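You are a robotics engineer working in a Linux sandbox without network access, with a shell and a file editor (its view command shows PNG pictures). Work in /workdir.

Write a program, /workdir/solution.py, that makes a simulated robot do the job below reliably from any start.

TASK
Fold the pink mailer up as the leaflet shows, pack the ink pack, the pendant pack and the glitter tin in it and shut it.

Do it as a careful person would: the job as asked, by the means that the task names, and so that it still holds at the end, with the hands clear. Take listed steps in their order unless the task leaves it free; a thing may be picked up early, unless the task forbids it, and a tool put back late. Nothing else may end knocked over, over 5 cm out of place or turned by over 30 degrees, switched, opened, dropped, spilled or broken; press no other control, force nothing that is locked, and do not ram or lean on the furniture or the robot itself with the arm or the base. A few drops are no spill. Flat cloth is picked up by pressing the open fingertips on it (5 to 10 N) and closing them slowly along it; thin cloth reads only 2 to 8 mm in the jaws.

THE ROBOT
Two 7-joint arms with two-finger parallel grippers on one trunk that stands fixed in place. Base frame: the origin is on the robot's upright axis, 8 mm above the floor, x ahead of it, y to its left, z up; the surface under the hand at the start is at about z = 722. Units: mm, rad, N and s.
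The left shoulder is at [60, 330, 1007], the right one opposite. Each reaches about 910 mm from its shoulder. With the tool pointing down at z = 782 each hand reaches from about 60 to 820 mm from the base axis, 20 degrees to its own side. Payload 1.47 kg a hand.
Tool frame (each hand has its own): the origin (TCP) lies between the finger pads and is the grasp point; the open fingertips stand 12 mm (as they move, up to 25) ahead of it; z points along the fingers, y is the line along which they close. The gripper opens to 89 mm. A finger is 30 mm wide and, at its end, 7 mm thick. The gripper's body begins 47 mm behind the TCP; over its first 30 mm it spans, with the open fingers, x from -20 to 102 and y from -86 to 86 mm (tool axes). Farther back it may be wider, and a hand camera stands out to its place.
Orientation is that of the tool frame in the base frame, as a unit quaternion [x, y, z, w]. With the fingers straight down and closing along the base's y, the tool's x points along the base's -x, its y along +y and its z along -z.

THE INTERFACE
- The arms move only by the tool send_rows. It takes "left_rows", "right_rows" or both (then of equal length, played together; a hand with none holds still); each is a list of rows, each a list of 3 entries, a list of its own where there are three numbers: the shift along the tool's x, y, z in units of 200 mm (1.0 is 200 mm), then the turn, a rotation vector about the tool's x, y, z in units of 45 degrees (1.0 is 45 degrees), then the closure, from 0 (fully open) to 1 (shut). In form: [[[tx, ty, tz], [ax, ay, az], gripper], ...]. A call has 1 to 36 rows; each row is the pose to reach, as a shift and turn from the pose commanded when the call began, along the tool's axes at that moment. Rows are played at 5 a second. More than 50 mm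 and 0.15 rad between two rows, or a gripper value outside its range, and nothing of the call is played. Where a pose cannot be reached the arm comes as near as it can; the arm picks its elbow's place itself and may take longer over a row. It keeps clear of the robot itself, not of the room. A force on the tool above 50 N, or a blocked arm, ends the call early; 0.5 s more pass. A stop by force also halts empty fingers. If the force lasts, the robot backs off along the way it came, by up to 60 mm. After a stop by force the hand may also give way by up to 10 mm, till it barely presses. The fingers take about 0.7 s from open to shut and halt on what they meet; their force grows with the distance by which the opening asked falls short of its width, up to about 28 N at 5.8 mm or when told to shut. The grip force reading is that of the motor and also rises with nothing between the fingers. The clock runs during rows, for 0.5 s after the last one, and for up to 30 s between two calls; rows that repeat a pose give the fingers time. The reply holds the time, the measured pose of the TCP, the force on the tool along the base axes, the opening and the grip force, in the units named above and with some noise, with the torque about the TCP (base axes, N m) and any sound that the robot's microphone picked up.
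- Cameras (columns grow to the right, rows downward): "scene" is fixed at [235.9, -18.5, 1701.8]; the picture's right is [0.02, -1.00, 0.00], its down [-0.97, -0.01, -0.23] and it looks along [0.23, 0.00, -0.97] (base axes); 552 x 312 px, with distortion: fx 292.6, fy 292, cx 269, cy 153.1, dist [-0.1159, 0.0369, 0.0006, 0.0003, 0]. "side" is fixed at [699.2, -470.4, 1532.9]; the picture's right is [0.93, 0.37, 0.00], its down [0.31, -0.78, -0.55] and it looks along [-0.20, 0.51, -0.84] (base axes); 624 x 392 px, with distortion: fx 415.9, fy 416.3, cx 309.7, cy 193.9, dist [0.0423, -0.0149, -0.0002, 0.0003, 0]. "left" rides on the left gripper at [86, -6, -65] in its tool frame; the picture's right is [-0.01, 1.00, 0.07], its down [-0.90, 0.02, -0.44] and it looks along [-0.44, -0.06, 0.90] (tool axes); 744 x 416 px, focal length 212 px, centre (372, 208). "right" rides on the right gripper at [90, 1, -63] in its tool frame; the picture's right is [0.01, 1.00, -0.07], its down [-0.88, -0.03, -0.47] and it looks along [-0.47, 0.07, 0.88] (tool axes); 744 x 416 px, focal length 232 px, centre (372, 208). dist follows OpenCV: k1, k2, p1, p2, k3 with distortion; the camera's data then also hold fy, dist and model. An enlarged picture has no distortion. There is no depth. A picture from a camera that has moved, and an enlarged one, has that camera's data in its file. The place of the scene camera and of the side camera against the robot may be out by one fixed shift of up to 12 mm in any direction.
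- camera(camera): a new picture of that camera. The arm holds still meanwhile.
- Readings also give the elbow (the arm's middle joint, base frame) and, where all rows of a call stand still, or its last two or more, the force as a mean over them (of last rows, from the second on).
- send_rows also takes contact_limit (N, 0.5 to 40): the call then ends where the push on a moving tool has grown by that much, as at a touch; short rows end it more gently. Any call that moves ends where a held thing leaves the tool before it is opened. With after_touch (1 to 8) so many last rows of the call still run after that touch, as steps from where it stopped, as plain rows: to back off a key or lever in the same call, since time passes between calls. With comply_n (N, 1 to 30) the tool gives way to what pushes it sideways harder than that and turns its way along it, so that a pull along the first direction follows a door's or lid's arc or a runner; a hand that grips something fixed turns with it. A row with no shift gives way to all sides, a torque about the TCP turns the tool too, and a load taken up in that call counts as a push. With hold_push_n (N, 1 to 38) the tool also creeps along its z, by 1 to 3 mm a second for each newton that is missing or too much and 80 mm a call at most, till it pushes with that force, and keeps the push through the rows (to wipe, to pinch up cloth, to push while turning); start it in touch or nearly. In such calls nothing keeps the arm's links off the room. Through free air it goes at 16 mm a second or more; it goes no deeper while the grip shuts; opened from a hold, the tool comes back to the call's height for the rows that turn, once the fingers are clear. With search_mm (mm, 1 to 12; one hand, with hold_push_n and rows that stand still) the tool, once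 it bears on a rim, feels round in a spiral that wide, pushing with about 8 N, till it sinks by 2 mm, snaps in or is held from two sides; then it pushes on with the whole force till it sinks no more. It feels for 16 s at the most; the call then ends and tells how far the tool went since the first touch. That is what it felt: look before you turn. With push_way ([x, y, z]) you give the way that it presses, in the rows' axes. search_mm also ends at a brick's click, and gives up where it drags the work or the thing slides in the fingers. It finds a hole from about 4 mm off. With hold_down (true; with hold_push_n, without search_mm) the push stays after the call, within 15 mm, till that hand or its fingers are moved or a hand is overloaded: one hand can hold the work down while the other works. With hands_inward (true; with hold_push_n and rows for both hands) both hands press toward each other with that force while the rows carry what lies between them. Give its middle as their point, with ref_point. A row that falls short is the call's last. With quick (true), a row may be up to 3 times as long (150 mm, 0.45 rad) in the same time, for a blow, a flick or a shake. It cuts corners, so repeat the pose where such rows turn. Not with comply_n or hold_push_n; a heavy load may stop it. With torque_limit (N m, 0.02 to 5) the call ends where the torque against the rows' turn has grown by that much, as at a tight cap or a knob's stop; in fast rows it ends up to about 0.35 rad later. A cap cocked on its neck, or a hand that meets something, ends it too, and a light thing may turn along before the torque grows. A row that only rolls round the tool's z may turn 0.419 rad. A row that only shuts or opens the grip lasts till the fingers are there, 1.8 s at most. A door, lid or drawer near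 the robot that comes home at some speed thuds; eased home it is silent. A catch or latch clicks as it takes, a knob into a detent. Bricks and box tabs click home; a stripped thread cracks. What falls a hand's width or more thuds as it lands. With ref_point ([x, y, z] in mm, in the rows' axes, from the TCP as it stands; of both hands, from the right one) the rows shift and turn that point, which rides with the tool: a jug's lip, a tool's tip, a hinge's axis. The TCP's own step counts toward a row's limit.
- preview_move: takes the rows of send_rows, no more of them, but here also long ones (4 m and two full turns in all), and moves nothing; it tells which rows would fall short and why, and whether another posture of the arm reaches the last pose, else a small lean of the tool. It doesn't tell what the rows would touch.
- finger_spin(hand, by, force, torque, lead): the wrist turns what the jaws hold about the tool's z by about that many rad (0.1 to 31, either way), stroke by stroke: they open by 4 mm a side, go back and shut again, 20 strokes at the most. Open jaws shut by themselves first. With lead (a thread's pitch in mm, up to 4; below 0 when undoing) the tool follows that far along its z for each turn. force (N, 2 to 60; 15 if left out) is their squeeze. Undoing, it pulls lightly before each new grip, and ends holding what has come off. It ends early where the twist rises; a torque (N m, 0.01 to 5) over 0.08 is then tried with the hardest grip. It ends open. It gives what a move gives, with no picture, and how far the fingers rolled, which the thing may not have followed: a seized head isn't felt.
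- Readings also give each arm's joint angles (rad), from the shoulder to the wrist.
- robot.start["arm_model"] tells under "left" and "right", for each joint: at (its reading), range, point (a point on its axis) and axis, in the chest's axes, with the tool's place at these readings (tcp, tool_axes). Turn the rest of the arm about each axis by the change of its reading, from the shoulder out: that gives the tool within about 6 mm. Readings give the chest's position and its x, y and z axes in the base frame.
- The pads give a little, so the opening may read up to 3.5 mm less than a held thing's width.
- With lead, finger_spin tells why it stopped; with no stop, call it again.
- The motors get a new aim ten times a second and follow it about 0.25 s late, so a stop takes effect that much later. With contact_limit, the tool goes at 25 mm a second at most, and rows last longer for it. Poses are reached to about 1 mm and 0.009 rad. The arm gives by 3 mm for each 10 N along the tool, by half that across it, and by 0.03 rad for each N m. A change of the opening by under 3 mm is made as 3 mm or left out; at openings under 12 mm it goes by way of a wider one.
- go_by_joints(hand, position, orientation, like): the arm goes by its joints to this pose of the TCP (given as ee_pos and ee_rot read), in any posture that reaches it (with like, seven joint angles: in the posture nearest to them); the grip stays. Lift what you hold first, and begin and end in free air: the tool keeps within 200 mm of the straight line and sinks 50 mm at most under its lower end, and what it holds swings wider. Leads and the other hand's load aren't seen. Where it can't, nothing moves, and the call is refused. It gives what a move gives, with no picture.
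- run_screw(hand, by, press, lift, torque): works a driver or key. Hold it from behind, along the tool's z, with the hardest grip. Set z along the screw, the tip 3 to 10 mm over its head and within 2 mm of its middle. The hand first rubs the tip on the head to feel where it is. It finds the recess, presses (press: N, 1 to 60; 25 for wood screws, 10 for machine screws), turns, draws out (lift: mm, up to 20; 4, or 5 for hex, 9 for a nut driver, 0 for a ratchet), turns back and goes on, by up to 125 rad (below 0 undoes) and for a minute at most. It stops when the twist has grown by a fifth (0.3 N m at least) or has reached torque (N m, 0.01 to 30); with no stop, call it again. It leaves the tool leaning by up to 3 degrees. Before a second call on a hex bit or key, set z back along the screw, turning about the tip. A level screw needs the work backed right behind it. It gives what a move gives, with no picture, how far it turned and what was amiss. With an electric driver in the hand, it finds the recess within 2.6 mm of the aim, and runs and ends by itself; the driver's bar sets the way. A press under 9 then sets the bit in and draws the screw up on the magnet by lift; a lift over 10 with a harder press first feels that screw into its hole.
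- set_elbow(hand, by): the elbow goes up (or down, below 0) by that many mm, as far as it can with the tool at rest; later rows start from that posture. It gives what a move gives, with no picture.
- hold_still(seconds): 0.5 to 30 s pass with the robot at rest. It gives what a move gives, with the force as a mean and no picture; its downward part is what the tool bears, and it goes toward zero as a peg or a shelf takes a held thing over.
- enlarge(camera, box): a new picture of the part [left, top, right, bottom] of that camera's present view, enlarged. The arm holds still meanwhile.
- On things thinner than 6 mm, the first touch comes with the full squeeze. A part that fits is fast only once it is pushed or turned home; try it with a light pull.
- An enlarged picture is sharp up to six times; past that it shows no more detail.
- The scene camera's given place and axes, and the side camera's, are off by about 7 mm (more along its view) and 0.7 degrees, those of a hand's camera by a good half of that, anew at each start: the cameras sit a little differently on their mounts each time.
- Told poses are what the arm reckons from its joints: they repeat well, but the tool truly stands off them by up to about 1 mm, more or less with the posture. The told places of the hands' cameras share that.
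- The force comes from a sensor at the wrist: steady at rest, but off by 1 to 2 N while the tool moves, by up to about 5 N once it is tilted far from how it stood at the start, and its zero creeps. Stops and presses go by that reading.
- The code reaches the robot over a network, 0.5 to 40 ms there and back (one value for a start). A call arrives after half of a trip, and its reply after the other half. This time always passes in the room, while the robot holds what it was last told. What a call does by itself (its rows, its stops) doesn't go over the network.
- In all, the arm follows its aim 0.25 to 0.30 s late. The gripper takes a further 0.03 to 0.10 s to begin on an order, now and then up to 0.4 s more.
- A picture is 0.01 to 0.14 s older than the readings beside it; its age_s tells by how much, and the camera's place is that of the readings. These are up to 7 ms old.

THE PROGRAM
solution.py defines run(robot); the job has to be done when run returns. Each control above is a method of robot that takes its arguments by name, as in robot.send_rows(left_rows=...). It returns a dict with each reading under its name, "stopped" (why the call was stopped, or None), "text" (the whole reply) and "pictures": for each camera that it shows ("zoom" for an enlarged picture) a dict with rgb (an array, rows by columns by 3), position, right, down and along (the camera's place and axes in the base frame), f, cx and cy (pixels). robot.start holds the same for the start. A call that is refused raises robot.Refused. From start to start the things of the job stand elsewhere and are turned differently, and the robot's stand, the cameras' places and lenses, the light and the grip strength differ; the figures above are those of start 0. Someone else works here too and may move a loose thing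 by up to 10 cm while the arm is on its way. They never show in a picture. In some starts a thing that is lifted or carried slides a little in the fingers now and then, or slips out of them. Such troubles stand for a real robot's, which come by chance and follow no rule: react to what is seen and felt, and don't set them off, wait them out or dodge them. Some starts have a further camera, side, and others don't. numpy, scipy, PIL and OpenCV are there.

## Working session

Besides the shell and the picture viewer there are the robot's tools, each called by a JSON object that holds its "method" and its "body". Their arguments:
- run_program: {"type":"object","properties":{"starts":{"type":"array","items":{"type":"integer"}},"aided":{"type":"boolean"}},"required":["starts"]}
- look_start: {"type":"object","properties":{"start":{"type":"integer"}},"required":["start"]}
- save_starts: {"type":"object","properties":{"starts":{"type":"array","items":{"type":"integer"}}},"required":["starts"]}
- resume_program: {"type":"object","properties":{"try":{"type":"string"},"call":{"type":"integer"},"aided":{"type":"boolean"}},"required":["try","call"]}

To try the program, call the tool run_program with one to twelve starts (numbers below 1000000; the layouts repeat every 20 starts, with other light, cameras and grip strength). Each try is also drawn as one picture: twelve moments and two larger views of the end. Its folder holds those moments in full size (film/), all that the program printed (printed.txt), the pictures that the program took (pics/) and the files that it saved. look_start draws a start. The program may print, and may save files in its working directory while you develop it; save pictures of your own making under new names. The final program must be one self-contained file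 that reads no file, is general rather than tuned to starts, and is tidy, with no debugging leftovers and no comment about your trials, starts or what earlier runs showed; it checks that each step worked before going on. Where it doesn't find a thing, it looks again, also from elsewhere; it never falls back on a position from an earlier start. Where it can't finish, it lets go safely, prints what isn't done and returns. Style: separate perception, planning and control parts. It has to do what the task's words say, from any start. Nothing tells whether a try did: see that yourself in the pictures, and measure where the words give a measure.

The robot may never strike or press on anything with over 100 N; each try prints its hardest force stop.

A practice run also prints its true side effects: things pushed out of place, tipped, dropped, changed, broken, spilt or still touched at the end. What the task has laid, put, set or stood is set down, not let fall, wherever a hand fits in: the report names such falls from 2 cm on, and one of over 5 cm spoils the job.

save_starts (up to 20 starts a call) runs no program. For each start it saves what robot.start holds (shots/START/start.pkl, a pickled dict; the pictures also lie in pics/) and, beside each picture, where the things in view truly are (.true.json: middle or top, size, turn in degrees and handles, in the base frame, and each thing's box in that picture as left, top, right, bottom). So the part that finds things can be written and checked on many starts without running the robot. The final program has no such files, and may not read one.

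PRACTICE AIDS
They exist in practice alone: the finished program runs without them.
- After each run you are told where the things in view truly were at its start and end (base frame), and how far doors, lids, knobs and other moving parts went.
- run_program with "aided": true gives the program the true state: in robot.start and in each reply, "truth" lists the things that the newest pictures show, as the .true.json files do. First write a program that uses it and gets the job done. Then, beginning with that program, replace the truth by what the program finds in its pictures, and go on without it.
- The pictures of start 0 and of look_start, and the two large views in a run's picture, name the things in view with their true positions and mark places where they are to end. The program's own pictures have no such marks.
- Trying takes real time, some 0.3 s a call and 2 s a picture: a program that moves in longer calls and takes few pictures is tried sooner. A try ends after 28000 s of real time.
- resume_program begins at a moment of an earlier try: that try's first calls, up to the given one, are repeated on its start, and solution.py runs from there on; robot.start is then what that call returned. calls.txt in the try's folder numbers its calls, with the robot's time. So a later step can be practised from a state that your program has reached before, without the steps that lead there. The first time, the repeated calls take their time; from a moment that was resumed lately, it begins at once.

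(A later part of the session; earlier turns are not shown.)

```bash
cd /workdir; cat src/00_base.py src/10_model.py
```

```text
"""Folds the pink mailer as its leaflet shows, packs three things in it and shuts it.

Parts: geometry, models, perception, planning, control, the job.
Lengths are in mm and angles in degrees. Most places are given in the mailer's frame: the origin
lies on the table under the middle of its floor, u points to the lid, v to the left and w up.
"""
import re
from collections import namedtuple
from contextlib import suppress
from itertools import combinations

import cv2
import numpy as np
from scipy.spatial.transform import Rotation

# ======================================================================== geometry

U, V, W = np.eye(3)
HANDS = ("left", "right")
SIDE = {"left": 1, "right": -1}
OTHER = {"left": "right", "right": "left"}


class Trouble(Exception):
    """A step did not go as planned."""


def vec(*values):
    return np.array(values, float)


def sin(angle):
    return np.sin(np.radians(angle))


def cos(angle):
    return np.cos(np.radians(angle))


def wrap(angle, period=360):
    return (angle + period / 2) % period - period / 2


def bearing(way):
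    return np.degrees(np.arctan2(way[1], way[0]))


def steps(first, last, size):
    """Evenly spaced values from first to last, at most size apart."""
    return np.linspace(first, last, int(np.ceil(abs(last - first) / size)) + 1)


def turn(axis, angle):
    """The rotation about a unit axis."""
    x, y, z = axis
    cross = np.array([[0, -z, y], [z, 0, -x], [-y, x, 0]], float)
    return np.eye(3) + sin(angle) * cross + (1 - cos(angle)) * cross @ cross


def rectangle(u0, u1, v0, v1):
    return [(u0, v0), (u1, v0), (u1, v1), (u0, v1)]


def raised(outline, height):
    """Plane points as points in space at one height."""
    return np.c_[np.asarray(outline, float), np.full(len(outline), float(height))]
# ======================================================================== models

CARD = 3.0                   # thickness; the creases lie at half of it
FLOOR_U, FLOOR_V = 71.4, 113.3
WALL = 68.0                  # from crease to crease
RIM = WALL + CARD / 2        # height of the upper creases
EAR_V, WING_V = 110.0, 102.3
LID, LEDGE = 140.0, 6.6
PINK = (0.27, 0.085)         # red and blue against green, as logarithms


class Panel:
    """A flat convex piece of the blank that is creased to its parent."""

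    def __init__(self, parent, pivot, axis, outline, creased):
        self.parent, self.pivot, self.axis = parent, vec(*pivot, CARD / 2), axis
        self.outline = np.array(outline, float)
        along = np.roll(self.outline, -1, 0) - self.outline
        outward = along[:, ::-1] * (1, -1) / np.linalg.norm(along, axis=1)[:, None]
        outward *= np.sign(((self.outline - self.outline.mean(0)) * outward).sum(1))[:, None]
        self.normals = np.vstack([W, -W, raised(outward, 0)])
        self.offsets = np.r_[CARD, 0, (outward * self.outline).sum(1)]
        self.is_cut = np.array([False, False] + [i not in creased for i in range(len(along))])
        marks = []
        for corner, edge, normal in zip(self.outline, along, outward):
            length = np.linalg.norm(edge)
            count = int(length / 7)
            marks += [(*(corner + edge * (i + 0.5) / count), face, *(edge / length), 0, *normal, 0)
                      for i in range(count) for face in (0, CARD)]
        self.marks = np.reshape(marks, (-1, 3, 3))     # point, direction of its edge, outward

    def distance(self, points):
        """A lower bound of the points' distances from the panel, in the panel's frame."""
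        return (points @ self.normals.T - self.offsets).max(1)


def make_panels():
    back, top = FLOOR_U + WALL, FLOOR_V + WALL
    tuck, inner = back + LID, top + LEDGE
    corner = [(tuck + 37.6 + 24 * sin(a), 74.3 + 24 * cos(a)) for a in (0, 30, 60, 90)]
    flap = [(tuck, -98.3), (tuck, 98.3)] + corner + [(u, -v) for u, v in corner[::-1]]
    ear = [(74, EAR_V), (137, EAR_V), (134, 153), (121, 177), (78, 177)]
    wing = [(274, WING_V), (141, WING_V), (150, 124), (165, 139), (183, 151), (200, 160.8), (251, 160.8)]
    panels = {
        "floor": Panel(None, (0, 0), W, rectangle(-FLOOR_U, FLOOR_U, -FLOOR_V, FLOOR_V), (0, 1, 2, 3)),
        "front": Panel("floor", (-FLOOR_U, 0), V, rectangle(-139, -FLOOR_U, -EAR_V, EAR_V), (0, 1, 2)),
        "back": Panel("floor", (FLOOR_U, 0), -V, rectangle(FLOOR_U, back, -EAR_V, EAR_V), (0, 1, 2, 3)),
        "lid": Panel("back", (back, 0), -V, rectangle(back, tuck, -WING_V, WING_V), (0, 1, 2, 3)),
        "flap": Panel("lid", (tuck, 0), -V, flap, (0,)),
    }
    for hand, side in SIDE.items():
        for name, parent, v, outline, creased in (
                ("front ear", "front", EAR_V, np.multiply(ear, (-1, 1)), (0,)),
                ("back ear", "back", EAR_V, ear, (0,)),
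                ("outer", "floor", FLOOR_V, rectangle(-71.8, 71.8, FLOOR_V, top), (0, 2)),
                ("ledge", hand + " outer", top, rectangle(-68.7, 68.7, top, inner), (0, 2)),
                ("inner", hand + " ledge", inner, [(-68.5, inner), (68.5, inner), (65.7, 254), (-65.7, 254)], (0,)),
                ("wing", "lid", WING_V, wing, (0,))):
            panels[f"{hand} {name}"] = Panel(parent, (0, side * v), side * U, np.multiply(outline, (1, side)), creased)
        wall = panels[hand + " inner"]
        wall.marks = wall.marks[abs(abs(wall.marks[:, 0, 0]) - 38) > 17]     # the tabs stand out here
    return panels


PANELS = make_panels()
NOTHING, FACE, CUT = range(3)


class Mailer:
    """Where the mailer stands and how far each of its creases is bent."""

    def __init__(self, origin, yaw, bends=None):
        self.origin, self.yaw, self.axes = np.array(origin, float), yaw, turn(W, yaw)
        self.bends = dict.fromkeys(PANELS, 0.0) | (bends or {})

    def bent(self, bends):
        return Mailer(self.origin, self.yaw, self.bends | bends)

    def world(self, points):
        return self.origin + np.asarray(points) @ self.axes.T

    def local(self, points):
        return (points - self.origin) @ self.axes

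    def contains(self, point):
        return bool((abs(self.local(point))[:2] < (FLOOR_U, FLOOR_V)).all())

    def frames(self):
        """For each panel the rotation and shift from the flat blank to the base frame."""
        frames = {None: (self.axes, self.origin)}
        for name, panel in PANELS.items():
            axes, shift = frames[panel.parent]
            bend = turn(panel.axis, self.bends[name])
            frames[name] = (axes @ bend, shift + axes @ (panel.pivot - bend @ panel.pivot))
        del frames[None]
        return frames

    def outlines(self):
        return [raised(PANELS[name].outline, CARD / 2) @ axes.T + shift
                for name, (axes, shift) in self.frames().items()]

    def distance(self, points):
        return np.min([PANELS[name].distance((points - shift) @ axes)
                       for name, (axes, shift) in self.frames().items()], axis=0)

    def cast(self, eye, rays):
        """What each ray from the eye meets first, and after how many of its lengths."""
        depth, kind = np.full(len(rays), np.inf), np.full(len(rays), NOTHING)
        for name, (axes, shift) in self.frames().items():
            panel = PANELS[name]
            normals = panel.normals @ axes.T
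            slope = normals @ rays.T + 1e-12
            meet = (panel.offsets - normals @ (eye - shift))[:, None] / slope
            entries = np.where(slope < 0, meet, -np.inf)
            entry = entries.max(0)
            hit = (entry > 0) & (entry < np.where(slope > 0, meet, np.inf).min(0)) & (entry < depth)
            depth[hit] = entry[hit]
            kind[hit] = np.where(panel.is_cut[entries[:, hit].argmax(0)], CUT, FACE)
        return kind, depth


# The face is what stands out from the table in a picture: length, width, corner radius and depth.
# The tint is the colour of its print, and period the turn after which it looks the same.
Thing = namedtuple("Thing", "name length width face tint period")
THINGS = (Thing("ink pack", 77, 46.5, (77, 46.5, 1, 17), (0.12, 0.35), 180),
          Thing("pendant pack", 51.5, 51.5, (51.5, 51.5, 1, 17), (-0.33, 0.05), 90),
          Thing("glitter tin", 47.5, 47.5, (39, 39, 19.5, 0), (0.17, -0.45), 15))
THING_HEIGHT = 17.0

OPEN = 89.0                  # the jaws' full opening
TIP = 25.0                   # from the TCP to the shut fingertips
FINGER = 15.5                # half a finger's width
WRIST = (76, 272)            # from the shut fingertips to the wrist: across and along the tool
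ARM = 625                    # from the shoulder to the wrist, nearly stretched


def setback(gap):
    """How far the fingertips draw back as the jaws open."""
    return 54.4 - np.sqrt(55 ** 2 - (gap / 2 - 8.5) ** 2)


def hand_blocks(gap):
    """The hand as blocks (x0, x1, y0, y1, z0, z1) in tool axes, from the shut fingertips."""
    half, z = gap / 2, -setback(gap)
    blocks = [(-21, 21, -32, 32, -100, -72), (-36, 36, -52, 52, -175, -100), (-57, -30, -22, 22, -143, -105),
              (30, 80, -7, 7, -125, -108), (72, 112, -20, 20, -125, -86), (-42, 42, -42, 42, -300, -175)]
    finger = [(FINGER, half, half + 7, z - 12, z), (FINGER, half, half + 14, z - 40, z - 12),
              (FINGER, half + 2, half + 26, z - 54, z - 40), (FINGER, half + 8, half + 34, z - 68, z - 54),
              (11, 30, 52 + 0.8 * half, -115, -60 - 0.6 * half)]
    return blocks + [(-x, x, side * y0, side * y1, z0, z1) for x, y0, y1, z0, z1 in finger for side in (1, -1)]


def block_points(block, spacing=1000):
    grid = np.meshgrid(*(steps(low, high, spacing) for low, high in np.reshape(block, (3, 2))))
    return np.stack(grid, -1).reshape(-1, 3)
```

```bash
cd /workdir; cat src/20_perception.py
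```

```text
# ======================================================================== perception

class Camera:
    """What has been learnt about one camera: the error of its told place, and its colours."""

    def __init__(self, name):
        self.name = name
        self.error = np.zeros(6)
        self.spread = vec(4, 4, 10, 0.5, 0.5, 0.5) * (1 if name in HANDS else 2.5)
        self.grey = self.unmix = None


def chroma(rgb):
    """Red and blue against green, whatever the brightness."""
    level = np.log(rgb + 8)
    return level[..., ::2] - level[..., 1:2]


class View:
    """One undistorted picture."""

    def __init__(self, camera, picture, robot_parts=()):
        self.camera = camera
        self.rgb = np.asarray(picture["rgb"], np.float32)
        self.position = vec(*picture["position"])
        self.axes = np.c_[picture["right"], picture["down"], picture["along"]]
        self.f, self.centre = picture["f"], vec(picture["cx"], picture["cy"]) - 0.5
        self.robot_parts, self.clear = robot_parts, None
        self.blot_out_robot()

    def place(self, error=None):
        error = self.camera.error if error is None else error
        return (self.position + self.axes @ error[:3],
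                self.axes @ Rotation.from_rotvec(error[3:], degrees=True).as_matrix())

    def project(self, points, error=None):
        """The points' pixels and depths."""
        eye, axes = self.place(error)
        seen = (points - eye) @ axes
        return self.centre + self.f * seen[..., :2] / np.maximum(seen[..., 2:], 5), seen[..., 2]

    def rays(self, pixels):
        return raised((pixels - self.centre) / self.f, 1) @ self.place()[1].T

    def blot_out_robot(self):
        self.clear = self.rgb.copy()
        for part in self.robot_parts:
            pixels, depth = self.project(part)
            if depth.max() > 25:
                cv2.fillConvexPoly(self.clear, cv2.convexHull(np.int32(np.round(pixels.clip(-9000, 9000)))), (np.nan,) * 3)

    def colours(self, pixels):
        """The colours at these pixels; not a number off the picture and on the robot."""
        return cv2.remap(self.clear, np.float32(pixels), None, cv2.INTER_LINEAR, borderValue=(np.nan,) * 3)

    def shares(self, rgb):
        """How much of the card's colour and of the table's there is in each colour."""
        shares = (chroma(rgb) - self.camera.grey) @ self.camera.unmix
        return shares[..., 0], shares[..., 1]

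    def clutter(self, points):
        """The share of the points behind which something else than the table shows."""
        return np.mean(self.shares(self.colours(self.project(points[None])[0]))[1] < 0.5)


class Plan:
    """A grid on a level plane, to look at pictures from straight above."""

    def __init__(self, middle, reach, cell):
        self.cell, self.corner = cell, middle - vec(reach, reach, 0)
        count = int(2 * reach / cell) + 1
        columns, rows = np.meshgrid(np.arange(count), np.arange(count))
        self.points = self.corner + cell * np.dstack([columns, rows, 0 * rows])

    def colours(self, view):
        return view.colours(view.project(self.points)[0])

    def shadow(self, view, outlines):
        """A mask of the cells that these outlines hide from the view's camera."""
        eye, mask = view.place()[0], np.zeros(self.points.shape[:2], np.uint8)
        for outline in outlines:
            drop = np.maximum(eye[2] - outline[:, 2:], 10)
            cells = (eye + (outline - eye) * (eye[2] - self.corner[2]) / drop - self.corner)[:, :2] / self.cell
            cv2.fillConvexPoly(mask, np.int32(np.round(cells * 8)), 1, shift=3)
        return mask


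def grown(mask, cells):
    return cv2.dilate(np.uint8(mask), cv2.getStructuringElement(cv2.MORPH_ELLIPSE, (2 * cells + 1,) * 2)) > 0


def sweep_for_mailer(view, mailer, reach, yaws):
    """The place within reach at which the mailer's outline best matches what is pink in the view."""
    cell, half = 5, 400
    plan = Plan(mailer.origin, reach + half, cell)
    pink = chroma(plan.colours(view)).sum(-1)
    pink = np.float32(np.nan_to_num(pink - np.nanmedian(pink)).clip(-0.3, 0.5))
    stencil, found = Plan(mailer.origin, half, cell), []
    for yaw in yaws:
        inside = stencil.shadow(view, Mailer(mailer.origin, yaw, mailer.bends).outlines()) > 0
        around = grown(inside, 4) & ~inside
        match = cv2.matchTemplate(pink, np.float32(inside / inside.sum() - around / around.sum()), cv2.TM_CCORR)
        _, score, _, best = cv2.minMaxLoc(match)
        found.append((score, Mailer(mailer.origin + vec(*best, 0) * cell - vec(reach, reach, 0), yaw, mailer.bends)))
    return max(found, key=lambda entry: entry[0])


def learn_colours(views, mailer):
    """Takes the colours of card and table from views of the blank. Each camera has its own cast."""
    plan = Plan(mailer.world((100, 0, 0)), 330, 4)
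    by_lid, table = mailer.local(plan.points)[..., 0] > FLOOR_U, []
    for view in views:
        tints, inside = chroma(plan.colours(view)), plan.shadow(view, mailer.outlines()) > 0
        shown = ~np.isnan(tints[..., 0])
        card = tints[shown & ~grown(~inside, 4)]
        if len(card) < 100:
            raise Trouble(f"the {view.camera.name} camera doesn't show the blank")
        view.camera.grey = np.median(card, axis=0) - PINK
        table.append(tints[shown & by_lid & grown(inside, 12) & ~grown(inside, 4)] - view.camera.grey)
    for view in views:
        view.camera.unmix = np.linalg.pinv([PINK, np.median(np.vstack(table), axis=0)], 0.08)


Borders = namedtuple("Borders", "panel point pixel normal scale faint")


def borders(view, mailer, names=PANELS):
    """The points at which the view should show a panel end; before more card such a border is faint."""
    frames, order = mailer.frames(), list(PANELS)
    panel = np.concatenate([np.full(len(PANELS[name].marks), order.index(name)) for name in names])
    point = np.vstack([PANELS[name].marks[:, 0] for name in names])
    marks = np.vstack([PANELS[name].marks @ frames[name][0].T + np.outer(U, frames[name][1]) for name in names])
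    pixel, depth = view.project(marks[:, 0])
    along = view.project(marks[:, 0] + marks[:, 1])[0] - pixel
    outward = view.project(marks[:, 0] + marks[:, 2])[0] - pixel
    normal = along[:, ::-1] * (1, -1) / (np.linalg.norm(along, axis=1)[:, None] + 1e-9)
    normal *= np.sign((normal * outward).sum(1))[:, None]
    keep = np.flatnonzero((depth > 30) & (pixel > 2).all(1) & (pixel < vec(*view.rgb.shape[1::-1]) - 3).all(1))
    offsets = (-2.5, -0.05, 0.5, 2, 1 + 4 * view.f / depth[keep, None])
    aside = np.vstack([pixel[keep] + normal[keep] * offset for offset in offsets])
    kind, reach = (np.reshape(values, (5, -1)) for values in mailer.cast(view.place()[0], view.rays(aside)))
    plain = (kind[2:4] == CUT).all(0) | (kind[2:] != FACE).all(0)
    shown = (kind[:2] == FACE).all(0) & (abs(reach[1] - depth[keep]) < 2.5) & (plain | (reach[3] > depth[keep] + 12))
    keep = keep[shown]
    return Borders(panel[keep], point[keep], pixel[keep], normal[keep], view.f / depth[keep], ~plain[shown])


def falls(rows):
    """How much each row falls at each place: over a wide span, and with the stress on a narrow one."""
    wide = (rows[:, :-4] + rows[:, 1:-3] - rows[:, 3:-1] - rows[:, 4:]) / 2
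    return np.array([wide, rows[:, 1:-3] - rows[:, 3:-1] + wide / 2])


def border_misses(view, expected, reach):
    """How many pixels out from each expected border the panel does end.

    It is infinite where no end lies within reach (mm), and not a number where the view is blocked.
    """
    if not len(expected.pixel):
        return np.zeros(0)
    limit = np.clip(reach * expected.scale, 2.5, 40)
    offsets = np.arange(-int(limit.max()) - 4, int(limit.max()) + 5)
    lines = expected.pixel[:, None] + offsets[:, None] * expected.normal[:, None]
    along = (expected.normal[:, ::-1] * (1, -1) * np.clip(expected.scale, 0.6, 3)[:, None])[:, None]
    strips = view.colours(np.hstack([lines + along * shift for shift in (-3, -1.5, 0, 1.5, 3)]))
    strips = strips.reshape(len(lines), 5, -1, 3).mean(1)
    card, table = view.shares(strips)
    middle = len(offsets) // 2
    in_view = (card + table)[:, middle - 4:middle + 5].max(1) > 0.45
    fall, sharp = falls(card.clip(0, 1.3)) + abs(falls(3 * np.log(strips.mean(-1) + 8))) * expected.faint[:, None]
    before, here, after = sharp[:, :-2], sharp[:, 1:-1], sharp[:, 2:]
    places = offsets[3:-3] + (after - before) / (2 * np.maximum(2 * here - before - after, 1e-6))
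    peaks = (here >= before) & (here > after) & (fall[:, 1:-1] > 0.4) & (abs(places) < limit[:, None])
    places = np.where(peaks, places, np.inf)
    misses = places[np.arange(len(places)), abs(places).argmin(1)]
    return np.where(in_view, misses, np.nan)


def agreement(views, mailer, names=PANELS, slack=2.0):
    """How many of the expected borders the views bear out, and how many they don't."""
    found = missing = 0.0
    for view in views:
        expected = borders(view, mailer, names)
        misses = border_misses(view, expected, 2 * slack) / np.maximum(slack * expected.scale, 1.2)
        fits = np.exp(-misses[~np.isnan(misses)] ** 2 / 2)
        found, missing = found + fits.sum(), missing + (1 - fits).sum()
    return found, missing


def carried_by(crease):
    """The panels that a crease moves."""
    names = [crease]
    for name, panel in PANELS.items():
        if panel.parent in names:
            names.append(name)
    return names


def scan_crease(views, mailer, crease, angles):
    """The mailer with that crease at the angle which the views bear out best."""
    def merit(angle):
        found, missing = agreement(views, mailer.bent({crease: angle}), carried_by(crease), 3.0)
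        return found - 0.4 * missing - 0.02 * abs(angle - mailer.bends[crease])
    return mailer.bent({crease: max(angles, key=merit)})


def fit_mailer(views, prior, reaches, names=PANELS, creases=(), cameras=(), height_spread=0.05):
    """Adjusts the mailer's place, these creases and these cameras' errors to the named panels' borders."""
    spread = np.concatenate([(15, 15, height_spread, 5), np.full(len(creases), 3.0)]
                            + [camera.spread for camera in cameras])
    values = np.concatenate([np.zeros(4 + len(creases))] + [camera.error for camera in cameras])

    def unpack(values):
        bends = {name: prior.bends[name] + change for name, change in zip(creases, values[4:])}
        return (Mailer(prior.origin + values[:3], prior.yaw + values[3], prior.bends | bends),
                dict(zip(cameras, values[4 + len(creases):].reshape(-1, 6))))

    def residuals(values):
        mailer, errors = unpack(values)
        axes, shifts = map(np.array, zip(*mailer.frames().values()))
        parts = []
        for view, seen in matches:
            points = np.einsum("nij,nj->ni", axes[seen.panel], seen.point) + shifts[seen.panel]
            miss = ((view.project(points, errors.get(view.camera))[0] - seen.pixel) * seen.normal).sum(1)
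            parts.append(miss / np.hypot(0.5, 0.6 * seen.scale))
        return np.concatenate(parts)

    for reach in reaches:
        matches = []
        for view in views:
            expected = borders(view, unpack(values)[0], names)
            misses = border_misses(view, expected, reach)
            seen = Borders(*(field[np.isfinite(misses)] for field in expected))
            matches.append((view, seen._replace(pixel=seen.pixel + seen.normal * misses[np.isfinite(misses), None])))
        start, nudges = residuals(values), 0.01 * np.eye(len(values))
        slopes = np.array([residuals(values + nudge) - start for nudge in nudges]).T / 0.01
        change = np.zeros(len(values))
        for width in (reach / 2, reach / 3, reach / 4, reach / 4, reach / 4):
            weighted = slopes.T * 0.25 / (1 + ((start + slopes @ change) / max(width, 1)) ** 2)
            change = np.linalg.solve(weighted @ slopes + np.diag(spread ** -2.0), -weighted @ start - values / spread ** 2)
        values = values + change
        for camera, error in unpack(values)[1].items():
            camera.error = error
    return unpack(values)[0]


def calibrate(views, mailer, height_spread):
    """Finds the flat blank and, with it as their target, the errors of the cameras."""
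    cameras = list(dict.fromkeys(view.camera for view in views))
    for reaches in ((30, 20, 12, 7), (4, 2.5, 2.5)):
        mailer = fit_mailer(views, mailer, reaches, cameras=cameras, height_spread=height_spread)
        for view in views:
            view.blot_out_robot()
    return mailer


def track(views, before, expected, locked):
    """Follows the mailer through a step that should have left some creases at the expected angles."""
    changed = {name for crease in expected for name in carried_by(crease)}
    mailer = fit_mailer(views, before.bent(expected), (18, 10, 5), [name for name in PANELS if name not in changed])
    for crease in (name for name in PANELS if name in expected):
        low, high = sorted((before.bends[crease], expected[crease]))
        mailer = scan_crease(views, mailer, crease, steps(max(low - 15, min(low, 0)), high + 20, 3))
    loose = {name for crease in PANELS if mailer.bends[crease] > 8 for name in carried_by(crease)} - locked
    return fit_mailer(views, mailer, (8, 5, 3, 2.5), creases=[name for name in PANELS if name in loose])


def confidence(views, mailer):
    found, missing = agreement(views, mailer)
    return found / (found + missing + 10)


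Sighting = namedtuple("Sighting", "score foot yaw")
SURE = 0.45                  # the least score of a sighting that is believed


def match_thing(view, thing, middle, reach, cell):
    """For each cell within reach of middle: how well the thing lying there fits the view, and at which turn."""
    length, width, corner, depth = thing.face
    top, bottom = (Plan(middle + W * height, reach + 60, cell) for height in (THING_HEIGHT, THING_HEIGHT - depth))
    card, table = view.shares(np.array([top.colours(view), bottom.colours(view)]))
    ground = np.minimum(card + table, 2 + 2.5 * table).max(0)
    solid = np.float32(np.nan_to_num((0.8 - ground) / 0.5, nan=0.5).clip(0, 1))
    tint = np.nan_to_num(chroma(top.colours(view)) - view.camera.grey)
    strength = tint @ thing.tint / np.dot(thing.tint, thing.tint)
    tinted = np.float32((strength > 0.4) & (tint @ thing.tint > 0.85 * np.linalg.norm(tint, axis=-1) * np.hypot(*thing.tint)))
    grid, blur, scores = Plan(np.zeros(3), 60, cell).points, 1.5 + cell, []
    yaws = np.arange(0, thing.period if corner < 10 else 1, 3 * cell)
    for yaw in yaws:
        beyond = abs(grid @ turn(W, yaw))[..., :2] - (length / 2 - corner, width / 2 - corner)
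        outside = np.linalg.norm(beyond.clip(0), axis=-1) + beyond.max(-1).clip(None, 0) - corner
        band = abs(outside) * np.exp(-(outside / blur) ** 2 / 2)
        parts = (band * (outside < 0), band * (outside > 0), outside < 5)
        within, around, printed = (cv2.matchTemplate(image, np.float32(part / part.sum()), cv2.TM_CCORR)
                                   for image, part in zip((solid, solid, tinted), parts))
        scores.append((within - around) * (printed / 0.12).clip(0, 1))
    return np.max(scores, axis=0), yaws[np.argmax(scores, axis=0)]


def spot_thing(views, thing, middle, reach, cell):
    """The best match for a thing on middle's level. Of several views, two from different places must agree on it."""
    scores, yaws = map(np.array, zip(*(match_thing(view, thing, middle, reach, cell) for view in views)))
    if len(views) > 1:
        nearby = [cv2.dilate(score, np.ones((7, 7))) for score in scores]
        agreed = np.max([np.minimum(nearby[i], nearby[k]) for i, k in combinations(range(len(views)), 2)
                         if np.linalg.norm(views[i].position - views[k].position) > 60], axis=0)
        scores = np.minimum(scores, agreed + scores / 20)
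    best = _, row, column = np.unravel_index(scores.argmax(), scores.shape)
    return Sighting(scores[best], middle + vec(column, row, 0) * cell - vec(reach, reach, 0), yaws[best])
```

```bash
cd /workdir; cat src/30_planning.py src/40_control.py
```

```text
# ======================================================================== planning
# Poses are planned for the left hand in the mailer's frame; the right hand plays them mirrored.
# The tip is where the fingertips would be if the jaws were shut. A gap of None keeps the jaws.

Pose = namedtuple("Pose", "tip axes gap")
BLANK = Mailer((0, 0, 0), 0)
SIDE_WALL = 9.6              # thickness of a finished side wall
SIDE_FACE = FLOOR_V + CARD / 2
WORKING_DISTANCE = 430       # from the robot to the mailer's floor; farther off, the wings are out of reach


def lean(roll, out=0, forward=0):
    """Fingers down with the camera at the back (roll 0), outward (90) or in front (-180), then leant."""
    return turn(V, -forward) @ turn(U, -out) @ turn(W, roll) @ np.diag((1.0, -1, -1))


def at(u, v, w, axes, gap=None):
    return Pose(vec(u, v, w), axes, gap)


def moved(pose, u=0, v=0, w=0, back=0, gap=None):
    return Pose(pose.tip + (u, v, w) - pose.axes[:, 2] * back, pose.axes, pose.gap if gap is None else gap)


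def swung(pose, pivot, axis, angle):
    swing = turn(axis, angle)
    return Pose(pivot + swing @ (pose.tip - pivot), swing @ pose.axes, pose.gap)


def by_finger(point, axes, gap, way):
    """Puts the end of the finger that lies toward way at the point."""
    across = axes[:, 1] * np.sign(axes[:, 1] @ way)
    return Pose(point - across * gap / 2 + axes[:, 2] * setback(gap), axes, gap)


def standing(u, v, axes, gap=0):
    """Stands the lowest corners of the fingertips on flat card."""
    corners = np.array([(x, y * (gap / 2 + 6), -setback(gap)) for x in (-15, 15) for y in (-1, 1)]) @ axes.T
    return Pose(vec(u, v, CARD) - corners[corners[:, 2] < corners[:, 2].min() + 1].mean(0), axes, gap)


def spot(panel, u, v, bends):
    """Where a point of the blank lies with these bends, and the way its outer face looks."""
    axes, shift = BLANK.bent(bends).frames()[panel]
    return shift + axes @ (u, v, CARD / 2), -axes[:, 2]


def pushing(point, normal, axes):
    """Lays the shut fingertips against a panel's outer face."""
    x, y, z = normal @ axes
    thickness = max(abs(x) * FINGER + abs(y) * 6, abs(x) * 8 + abs(y) * 13 + z * 10)
    return Pose(point + normal * (thickness + CARD / 2), axes, 0)


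def ramp(value, *pairs):
    """Interpolates between (value, result) pairs."""
    return np.interp(value, *zip(*pairs))


def resting(roll=70, gap=None):
    """Clear of the mailer and with a good view of it."""
    return at(-10, 240, 190, lean(roll, ramp(roll, (0, 0), (70, 18)), ramp(roll, (-90, 0), (0, 15), (70, 0))), gap)


def rolling(first, last):
    return [resting(roll) for roll in steps(first, last, 90)]


def edge_pose(finger, inward, height, tilt, yaw):
    """Open jaws with the narrow side of one finger (-1 the far one, 1 the near one) at the front edge."""
    axes = turn(W, yaw) @ lean(-180, tilt)
    corner = axes @ lean(-180).T @ (FINGER, finger * 47.5, setback(OPEN))
    return Pose(vec(inward - 139, 20 + finger * 47.5, height) - corner, axes, OPEN)


def edge_lift(edge, push):
    """The far finger drags the edge up till the near one can slip under it; then both raise it."""
    def inward(height, share=1.0):
        return edge + push * share + WALL - np.sqrt(WALL ** 2 - height ** 2)

    drag = [edge_pose(-1, inward(height), height, height * 0.7 - 2, 4) for height in steps(0, 12, 1)]
    slip = [edge_pose(-1, inward(12), 12, 6.4, 0), edge_pose(1, inward(12), 1.4, 6.4, -3),
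            edge_pose(1, inward(14), 3, 0, -3), edge_pose(1, inward(14), 3, 0, 0)]
    rise = [edge_pose(1, inward(WALL * sin(angle), 0.5), WALL * sin(angle) - 11, 0, 0) for angle in steps(20, 60, 4)]
    return drag, slip, rise


def front_wall_push(angle):
    reach = ramp(angle, (20, 62), (70, 52))
    point, normal = spot("front", -FLOOR_U - reach, 25, {"front": angle})
    return Pose(point + normal * CARD / 2 - (15, 0, 4), lean(0, 10, 15), 0)


FRONT_GRIP = at(-FLOOR_U, 45, 38, lean(90, 20), 0)


def around_front_wall(angle):
    """Open jaws above the front wall, and down on both sides of it."""
    low = moved(FRONT_GRIP, u=-52 * cos(angle), gap=44)
    return [moved(low, v=25, w=70), low]


def floor_swing(angle):
    """The gripped front wall carries the floor up round the back crease."""
    tilt = turn(V, angle / 5)
    crease = vec(FLOOR_U - 2 * FLOOR_U * cos(angle), FRONT_GRIP.tip[1], CARD / 2 + 2 * FLOOR_U * sin(angle))
    return Pose(crease + tilt @ W * (FRONT_GRIP.tip[2] - CARD / 2), tilt @ FRONT_GRIP.axes, 0)


def lid_sweep(angle):
    """The side of the fingers pushes the wing's far edge; then their tip slides down to the back wall."""
    reach, v, out, forward = (ramp(angle, (100, first), (128, last)) for first, last in ((158, 58), (108, 40), (35, 10), (0, -15)))
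    axes = lean(90, out, forward)
    if angle < 90:
        return Pose(spot("lid", FLOOR_U + 198, 107, {"back": angle})[0] + (13, 0, -32), axes, 0)
    return pushing(*spot("lid", FLOOR_U + reach, v, {"back": angle}), axes)


def back_ear_sweep(angle, wall):
    bends = {"back": ramp(angle, (40, 85), (100, wall)), "left back ear": angle}
    axes = lean(70, ramp(angle, (70, 37), (125, 12)), ramp(angle, (10, 0), (60, 15), (100, 15), (130, 12)))
    return pushing(*spot("left back ear", FLOOR_U + ramp(angle, (0, 24), (90, 20), (150, 14)), EAR_V + 42, bends), axes)


def front_ear_sweep(angle):
    return pushing(*spot("left front ear", -FLOOR_U - 35, EAR_V + 40, {"front": 90, "left front ear": angle}), lean(60, 10))


def tilted(grip):
    """From a grip on the mailer: lifts its far side off the table."""
    return moved(swung(grip, V * FLOOR_V, U, -7), w=12)


def side_raise(angle):
    """Shut fingers under the far end of the side flap, the wrist off the shoulder and the camera off the wing."""
    u, out, forward = (ramp(angle, (35, first), (80, last)) for first, last in ((15, -25), (32, 42), (-20, 18)))
    axes, reach, wedge = lean(0, out, forward), 128, 90 - out - angle
    point, normal = spot("left inner", u, FLOOR_V + reach, {"left outer": angle})
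    point += normal * (CARD / 2 + max(0, (141 - reach) * sin(wedge) / cos(wedge)))
    point += axes[:, 2] * 10 + axes[:, 1] * 13 * np.sign(axes[:, 1] @ normal)
    return moved(Pose(point, axes, 0), back=max(0, (point[2] - 11) / axes[2, 2]))


def inner_finger_at(v, w, gap, out=0):
    axes = lean(0, out, 18)
    return by_finger(vec(-22, v, w + 15 * abs(axes[2, 0])), axes, gap, -V)


def side_roll(angle):
    """One finger rolls the inner wall over by this angle while the other backs the outer wall."""
    ledge = min(95, max(angle / 2, angle - 14))
    reach, out = ramp(angle, (90, 50), (150, 56)), ramp(angle, (40, 42), (90, 25), (130, 0))
    off = CARD / 2 + max(0, 6 * cos(angle + out))
    v = FLOOR_V - LEDGE * sin(ledge) - reach * sin(angle) + off * cos(angle)
    w = RIM + LEDGE * cos(ledge) + reach * cos(angle) + off * sin(angle)
    if angle < 70:
        return inner_finger_at(v, w, ramp(angle, (0, 0), (50, 65), (70, 72)), out)
    return inner_finger_at(v, w, (SIDE_FACE + ramp(angle, (85, 8), (110, 1), (180, 0)) - v) / cos(out), out)


def side_pinch(width, gap):
    return moved(inner_finger_at(SIDE_FACE - width, 19, width), gap=gap)


SIDE_GRIP = at(-3, SIDE_FACE - SIDE_WALL / 2, 26, lean(0, 0, 27), 0)
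SIDE_HOLD = at(-16, SIDE_FACE - SIDE_WALL / 2, 34, lean(0, 0, 20), 0)
OVER_SIDE = moved(SIDE_HOLD, u=-10, w=65, gap=35)


def on_ears(height, gap, u=0):
    """Open fingertips on the top edges of one side's ears: pressing them stands both walls up."""
    return at(u, 112, height - setback(gap), lean(90), gap)


def flap_fork(angle, gap, lid=90):
    """Jaws from the side round the tuck flap; lid is the lid's slope."""
    crease = vec(FLOOR_U + 2.4 - LID * cos(lid), 0, RIM + LID * sin(lid))
    return swung(Pose(crease + (0, 68, 30), lean(90, 75), gap), crease, V, lid - 90 - angle)


def wing_sweep(angle):
    point, normal = spot("left wing", FLOOR_U + WALL + 62, WING_V + 42, {"back": 90, "left wing": angle})
    point += U * ramp(angle, (0, 3.6), (20, -6.4), (90, 3.6))
    return pushing(point, normal, lean(90, 58, ramp(angle, (0, -20), (50, 0))))


def wing_pinch(v, width, slope=91, along=86):
    """Jaws from the side round the lid and its folded wing."""
    upright = at(74.3 + ramp(width, (25, 0), (45, 3)) - width / 2, v, RIM + along, lean(90, 68), width)
    return swung(upright, vec(FLOOR_U + 0.4, 0, RIM), V, slope - 91)


def over_lid(point, gap, forward, way):
    return by_finger(point + turn(V, -forward) @ W * 15 * sin(10), lean(90, 10, forward), gap, way)


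def flap_tuck(slope, bend, gap):
    """The front finger bends the tuck flap in while the back finger lies on the lid."""
    point, normal = spot("flap", FLOOR_U + WALL + LID + 36, -10, {"back": 90, "lid": 90 - slope, "flap": bend})
    return over_lid(point + normal * CARD / 2 + U * 1.8, gap, 26 - slope, -U)


def lid_press(slope, along, gap):
    """The back finger on the lid."""
    point, normal = spot("lid", FLOOR_U + WALL + along, -10, {"back": 90, "lid": 90 - slope})
    return over_lid(point + normal * CARD / 2 + U * 1.8, gap, slope / 5, U)


# Where the fingers set a thing down, on which side, and how far its middle lies behind them.
# The lid keeps the hand from the back, so the pendant pack is pushed there to make room for the tin.
Berth = namedtuple("Berth", "u side overhang pushed_back")
BERTHS = {"ink pack": Berth(-18, -1, 13, False), "pendant pack": Berth(-18, 1, 12, True),
          "glitter tin": Berth(-28, 1, 0, False)}
BERTH_V = 59                 # how far out a thing's side can lie with the hand between the walls
CARRY_LEAN = 16              # keeps the camera off the lid
LANE = 245                   # a hand passes the wings this far out
LOOKOUTS = (resting(0, OPEN), at(110, 290, 200, lean(0, 0, 40)), at(240, 240, 200, lean(0, 0, 30)))


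def turning_place(u):
    """Where a hand may roll without meeting a wing: behind the lid or before it."""
    return vec(170 if u > FLOOR_U else -20, LANE)


def holding(u, v, floor, roll=0, gap=None, forward=CARRY_LEAN):
    """Jaws round a thing whose foot is at that height."""
    return at(u, v, floor + 1 + FINGER * sin(forward), turn(W, roll) @ lean(0, 0, forward), gap)


def on_floor(u, v, gap):
    """Fingers just above the mailer's floor, leant so as to clear both the front wall and the lid."""
    return holding(u, v, CARD + 2, 0, gap, ramp(u, (-50, 0), (-10, 19)))


def over_thing(thing, place, floor, roll, forward, gap=None):
    return holding(*(place - BERTHS[thing.name].overhang * vec(cos(roll), sin(roll))), floor, roll, gap, forward)


def overreach(pose, shoulder):
    """By how much the pose would stretch the arm too far."""
    x, y, z = (pose.tip - shoulder) @ pose.axes
    return max(0, np.hypot(np.hypot(x, y) - WRIST[0], z - WRIST[1]) - ARM)


def choose_grasp(thing, place, yaw, shoulder, mailer, neighbours, clutter):
    """The roll within the wrist's range and the lean at which a thing is best picked up."""
    gap = thing.width + 24
    hand = np.vstack([block_points(block, 12) for block in hand_blocks(gap)])
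    camera = block_points((60, 135, -45, 45, -130, -70), 12)
    rolls = bearing(shoulder[:2] - place) % 360 - vec(345, 45)

    def cost(grasp):
        roll, forward = grasp
        pose = over_thing(thing, place, 0, np.clip(roll, *rolls), forward)
        points = hand @ pose.axes.T + pose.tip
        way = vec(*(turning_place(place[0]) - place), 0)
        room = min(mailer.distance(points + W * 35 * (share > 0) + way * share).min() for share in (0, 0.3, 0.6))
        low = points[points[:, 2] < THING_HEIGHT + 3, :2]
        for middle, radius in neighbours:
            room = min(room, np.linalg.norm(low - middle, axis=1).min() - radius + 8)
        return (40 * max(0, 15 - room) + 30 * abs(roll - np.clip(roll, *rolls)) + 40 * overreach(pose, shoulder)
                + 400 * clutter(camera @ pose.axes.T + pose.tip) + 350 * (forward != CARRY_LEAN) + 0.2 * abs(roll))

    roll, forward = min(((roll, forward) for roll in np.arange(yaw % thing.period - 360, 360, thing.period)
                         for forward in (CARRY_LEAN, 0, -12) if rolls[0] - 60 < roll < rolls[1] + 60), key=cost)
    return float(np.clip(roll, *rolls)), forward
# ======================================================================== control

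class Hand:
    """One arm, commanded in the mailer's frame with v toward its own side."""

    def __init__(self, rig, name):
        self.rig, self.name, self.mirror = rig, name, np.diag((1.0, SIDE[name], 1))
        self.aim = self.measured()

    def reading(self, name):
        return self.rig.readings[f"{self.name}_{name}"]

    def measured(self):
        axes = Rotation.from_quat(self.reading("ee_rot")).as_matrix()
        return Pose(self.reading("ee_pos") + axes[:, 2] * TIP, axes, float(np.clip(self.reading("finger_gap"), 0, OPEN)))

    def to_base(self, pose):
        frame = self.rig.frame
        return Pose(frame.world(self.mirror @ pose.tip), frame.axes @ self.mirror @ pose.axes @ self.mirror, pose.gap)

    def to_own(self, pose):
        frame = self.rig.frame
        return Pose(self.mirror @ frame.local(pose.tip), self.mirror @ frame.axes.T @ pose.axes @ self.mirror, pose.gap)

    def locate(self, sighting):
        """A seen thing's place and turn."""
        frame = self.rig.frame
        return (self.mirror @ frame.local(sighting.foot))[:2], (sighting.yaw - frame.yaw) * SIDE[self.name]

    def route(self, poses):
        """The poses in the base frame, each with its gap."""
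        route = [self.aim]
        for pose in poses:
            route.append(self.to_base(pose._replace(gap=route[-1].gap) if pose.gap is None else pose))
        return route[1:]

    @property
    def pose(self):
        return self.to_own(self.aim)

    @property
    def reached(self):
        return self.to_own(self.measured())

    @property
    def force(self):
        return self.mirror @ self.rig.frame.axes.T @ self.reading("wrist_force")

    @property
    def is_holding(self):
        """Whether one of the things keeps the jaws apart."""
        return self.reached.gap > max(30, self.aim.gap + 4)

    @property
    def shoulder(self):
        start = self.rig.robot.start
        return self.mirror @ self.rig.frame.local(np.add(start["chest position"], start["arm_model"][self.name]["point"][0]))

    @property
    def other(self):
        return self.rig.hands[OTHER[self.name]]

    def trust_reading(self, share=1.0):
        """Takes the measured pose as the commanded one, as the robot does after a stop."""
        self.aim = between(self.aim, self.measured()._replace(gap=self.aim.gap), share)

    def go(self, *poses, **options):
        return self.rig.move({self: poses}, **options)

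    def touch(self, pose, force):
        """Feels its way to the pose; tells whether it met something."""
        return self.go(pose, step=2, contact_limit=force)

    def press(self, force, poses=None):
        """Pushes straight down, and goes on doing so while the other hand works."""
        down = -self.aim.axes[2]
        self.go(*(poses or [self.pose] * 3), hold_push_n=force, hold_down=True, push_way=down.tolist())

    def pin(self, pose, force, brace=0):
        """Presses the card on the table without dragging it sideways."""
        self.go(moved(pose, w=20), moved(pose, w=1))
        self.press(force)
        ease = (self.force - U * brace) / 2
        self.press(force, [moved(self.pose, *ease[:2] * share) for share in (0.5, 1, 1)])

    def rise(self, height):
        self.trust_reading()
        top = moved(self.pose, w=height)
        self.go(moved(self.pose, w=22), step=8)
        self.trust_reading()
        self.go(top)

    def set_down(self):
        """Lowers a held thing till it stands, and eases the jaws off it."""
        self.touch(moved(self.pose, w=2 - self.pose.tip[2]), 3)
        self.go(*[moved(self.pose, gap=self.reached.gap + 6)] * 2)

    def unwind(self):
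        """Turns a wrist back that has flipped over, since that shortens the arm's reach."""
        if self.reading("joint angles")[5] < 0:
            self.go(at(-10, 260, 340, lean(0)))
            self.rig.readings = self.rig.robot.go_by_joints(
                hand=self.name, position=self.reading("ee_pos"), orientation=self.reading("ee_rot"),
                like=[*self.rig.robot.start[f"{self.name}_joint angles"][:6], 0.5])
            self.trust_reading()

    def withdraw(self):
        """Lets go of whatever is held and backs away."""
        self.trust_reading()
        if self.is_holding:
            self.set_down()
        self.go(*[moved(self.pose, gap=min(OPEN, self.reached.gap + 12))] * 2)
        self.go(moved(self.pose, back=110), step=15)


def between(first, last, share):
    twist = Rotation.from_matrix(first.axes.T @ last.axes).as_rotvec()
    return Pose(first.tip + (last.tip - first.tip) * share, first.axes @ Rotation.from_rotvec(twist * share).as_matrix(),
                first.gap + (last.gap - first.gap) * share)


def change(first, last):
    """The TCP's shift and turn from one pose to another, in the first one's axes."""
    shift = last.tip - first.tip - (last.axes[:, 2] - first.axes[:, 2]) * TIP
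    return first.axes.T @ shift, Rotation.from_matrix(first.axes.T @ last.axes).as_rotvec(degrees=True)


def spaced(firsts, goals, step, swing):
    """Rows that lead hands from their first poses through the goals, within these limits a row."""
    rows = []
    for lasts in goals:
        count = max(int(np.max(np.linalg.norm(change(*ends), axis=1) / (step, swing))) + 1 for ends in zip(firsts, lasts))
        rows += [[between(*ends, (i + 1) / count) for ends in zip(firsts, lasts)] for i in range(count)]
        firsts = lasts
    return rows


def as_row(origin, pose):
    shift, twist = change(origin, pose)
    return [(shift / 200).tolist(), (twist / 45).tolist(), float(np.clip(1 - pose.gap / OPEN, 0, 1))]


class Rig:
    """Both arms."""
    ROWS = 36

    def __init__(self, robot):
        self.robot, self.readings, self.frame = robot, robot.start, BLANK
        self.hands = {name: Hand(self, name) for name in HANDS}
        self.clicks = 0

    def bodies(self):
        """The hands as convex bodies in the base frame."""
        poses = [hand.measured() for hand in self.hands.values()]
        return [block_points(block) @ pose.axes.T + pose.tip for pose in poses for block in hand_blocks(pose.gap)]

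    def move(self, paths, step=40, swing=8, **options):
        """Leads hands through equally many poses each; tells whether a touch ended that early."""
        hands, elbow_shifts = list(paths), [(True, 250), (False, 250), (True, -90)]
        rows = list(zip(*(hand.route(poses) for hand, poses in paths.items())))
        while rows:
            rows = spaced([hand.aim for hand in hands], rows, step, swing)
            played = self.play(hands, rows[:self.ROWS], options, elbow_shifts)
            if played is None:
                return True
            rows = rows[played:]
        return False

    def play(self, hands, rows, options, elbow_shifts):
        """Sends one call; tells how many of its rows are done, or None after a wanted touch."""
        gaps, repeated = [hand.aim.gap for hand in hands], bool(self.readings["stopped"])
        reply = self.readings = self.robot.send_rows(**options, **{
            f"{hand.name}_rows": [as_row(hand.aim, pose) for pose in poses] for hand, poses in zip(hands, zip(*rows))})
        self.clicks += reply["text"].partition("heard")[2].count("click")
        stop = reply["stopped"] or ""
        short = re.search(r"(left|right) hand out of reach.*", reply["text"])
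        row = re.search(r"row (\d+)", stop or (short[0] if short else ""))
        played = min(int(row[1]), len(rows)) if row else len(rows)
        for hand, poses, gap in zip(hands, zip(*rows[:played]), gaps):
            hand.aim = poses[-1]
            if "hold_push_n" in options or max(pose.gap for pose in poses) > gap + 1:
                hand.trust_reading()
            elif np.linalg.norm(hand.force) < 3:
                hand.trust_reading(0.5)
        if stop:
            for hand in self.hands.values():
                hand.trust_reading()
            if "held thing left" in stop:      # springy card does that; the steps check their grips
                return played if repeated else played - 1
            if "contact_limit" in options:
                return None
            raise Trouble(stop)
        if short:
            self.hands[short[1]].trust_reading()
            if not elbow_shifts:
                raise Trouble(short[0])
            own, shift = elbow_shifts.pop(0)
            with suppress(self.robot.Refused):
                self.readings = self.robot.set_elbow(hand=short[1] if own else OTHER[short[1]], by=shift)
            return played - 1
        return played
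```

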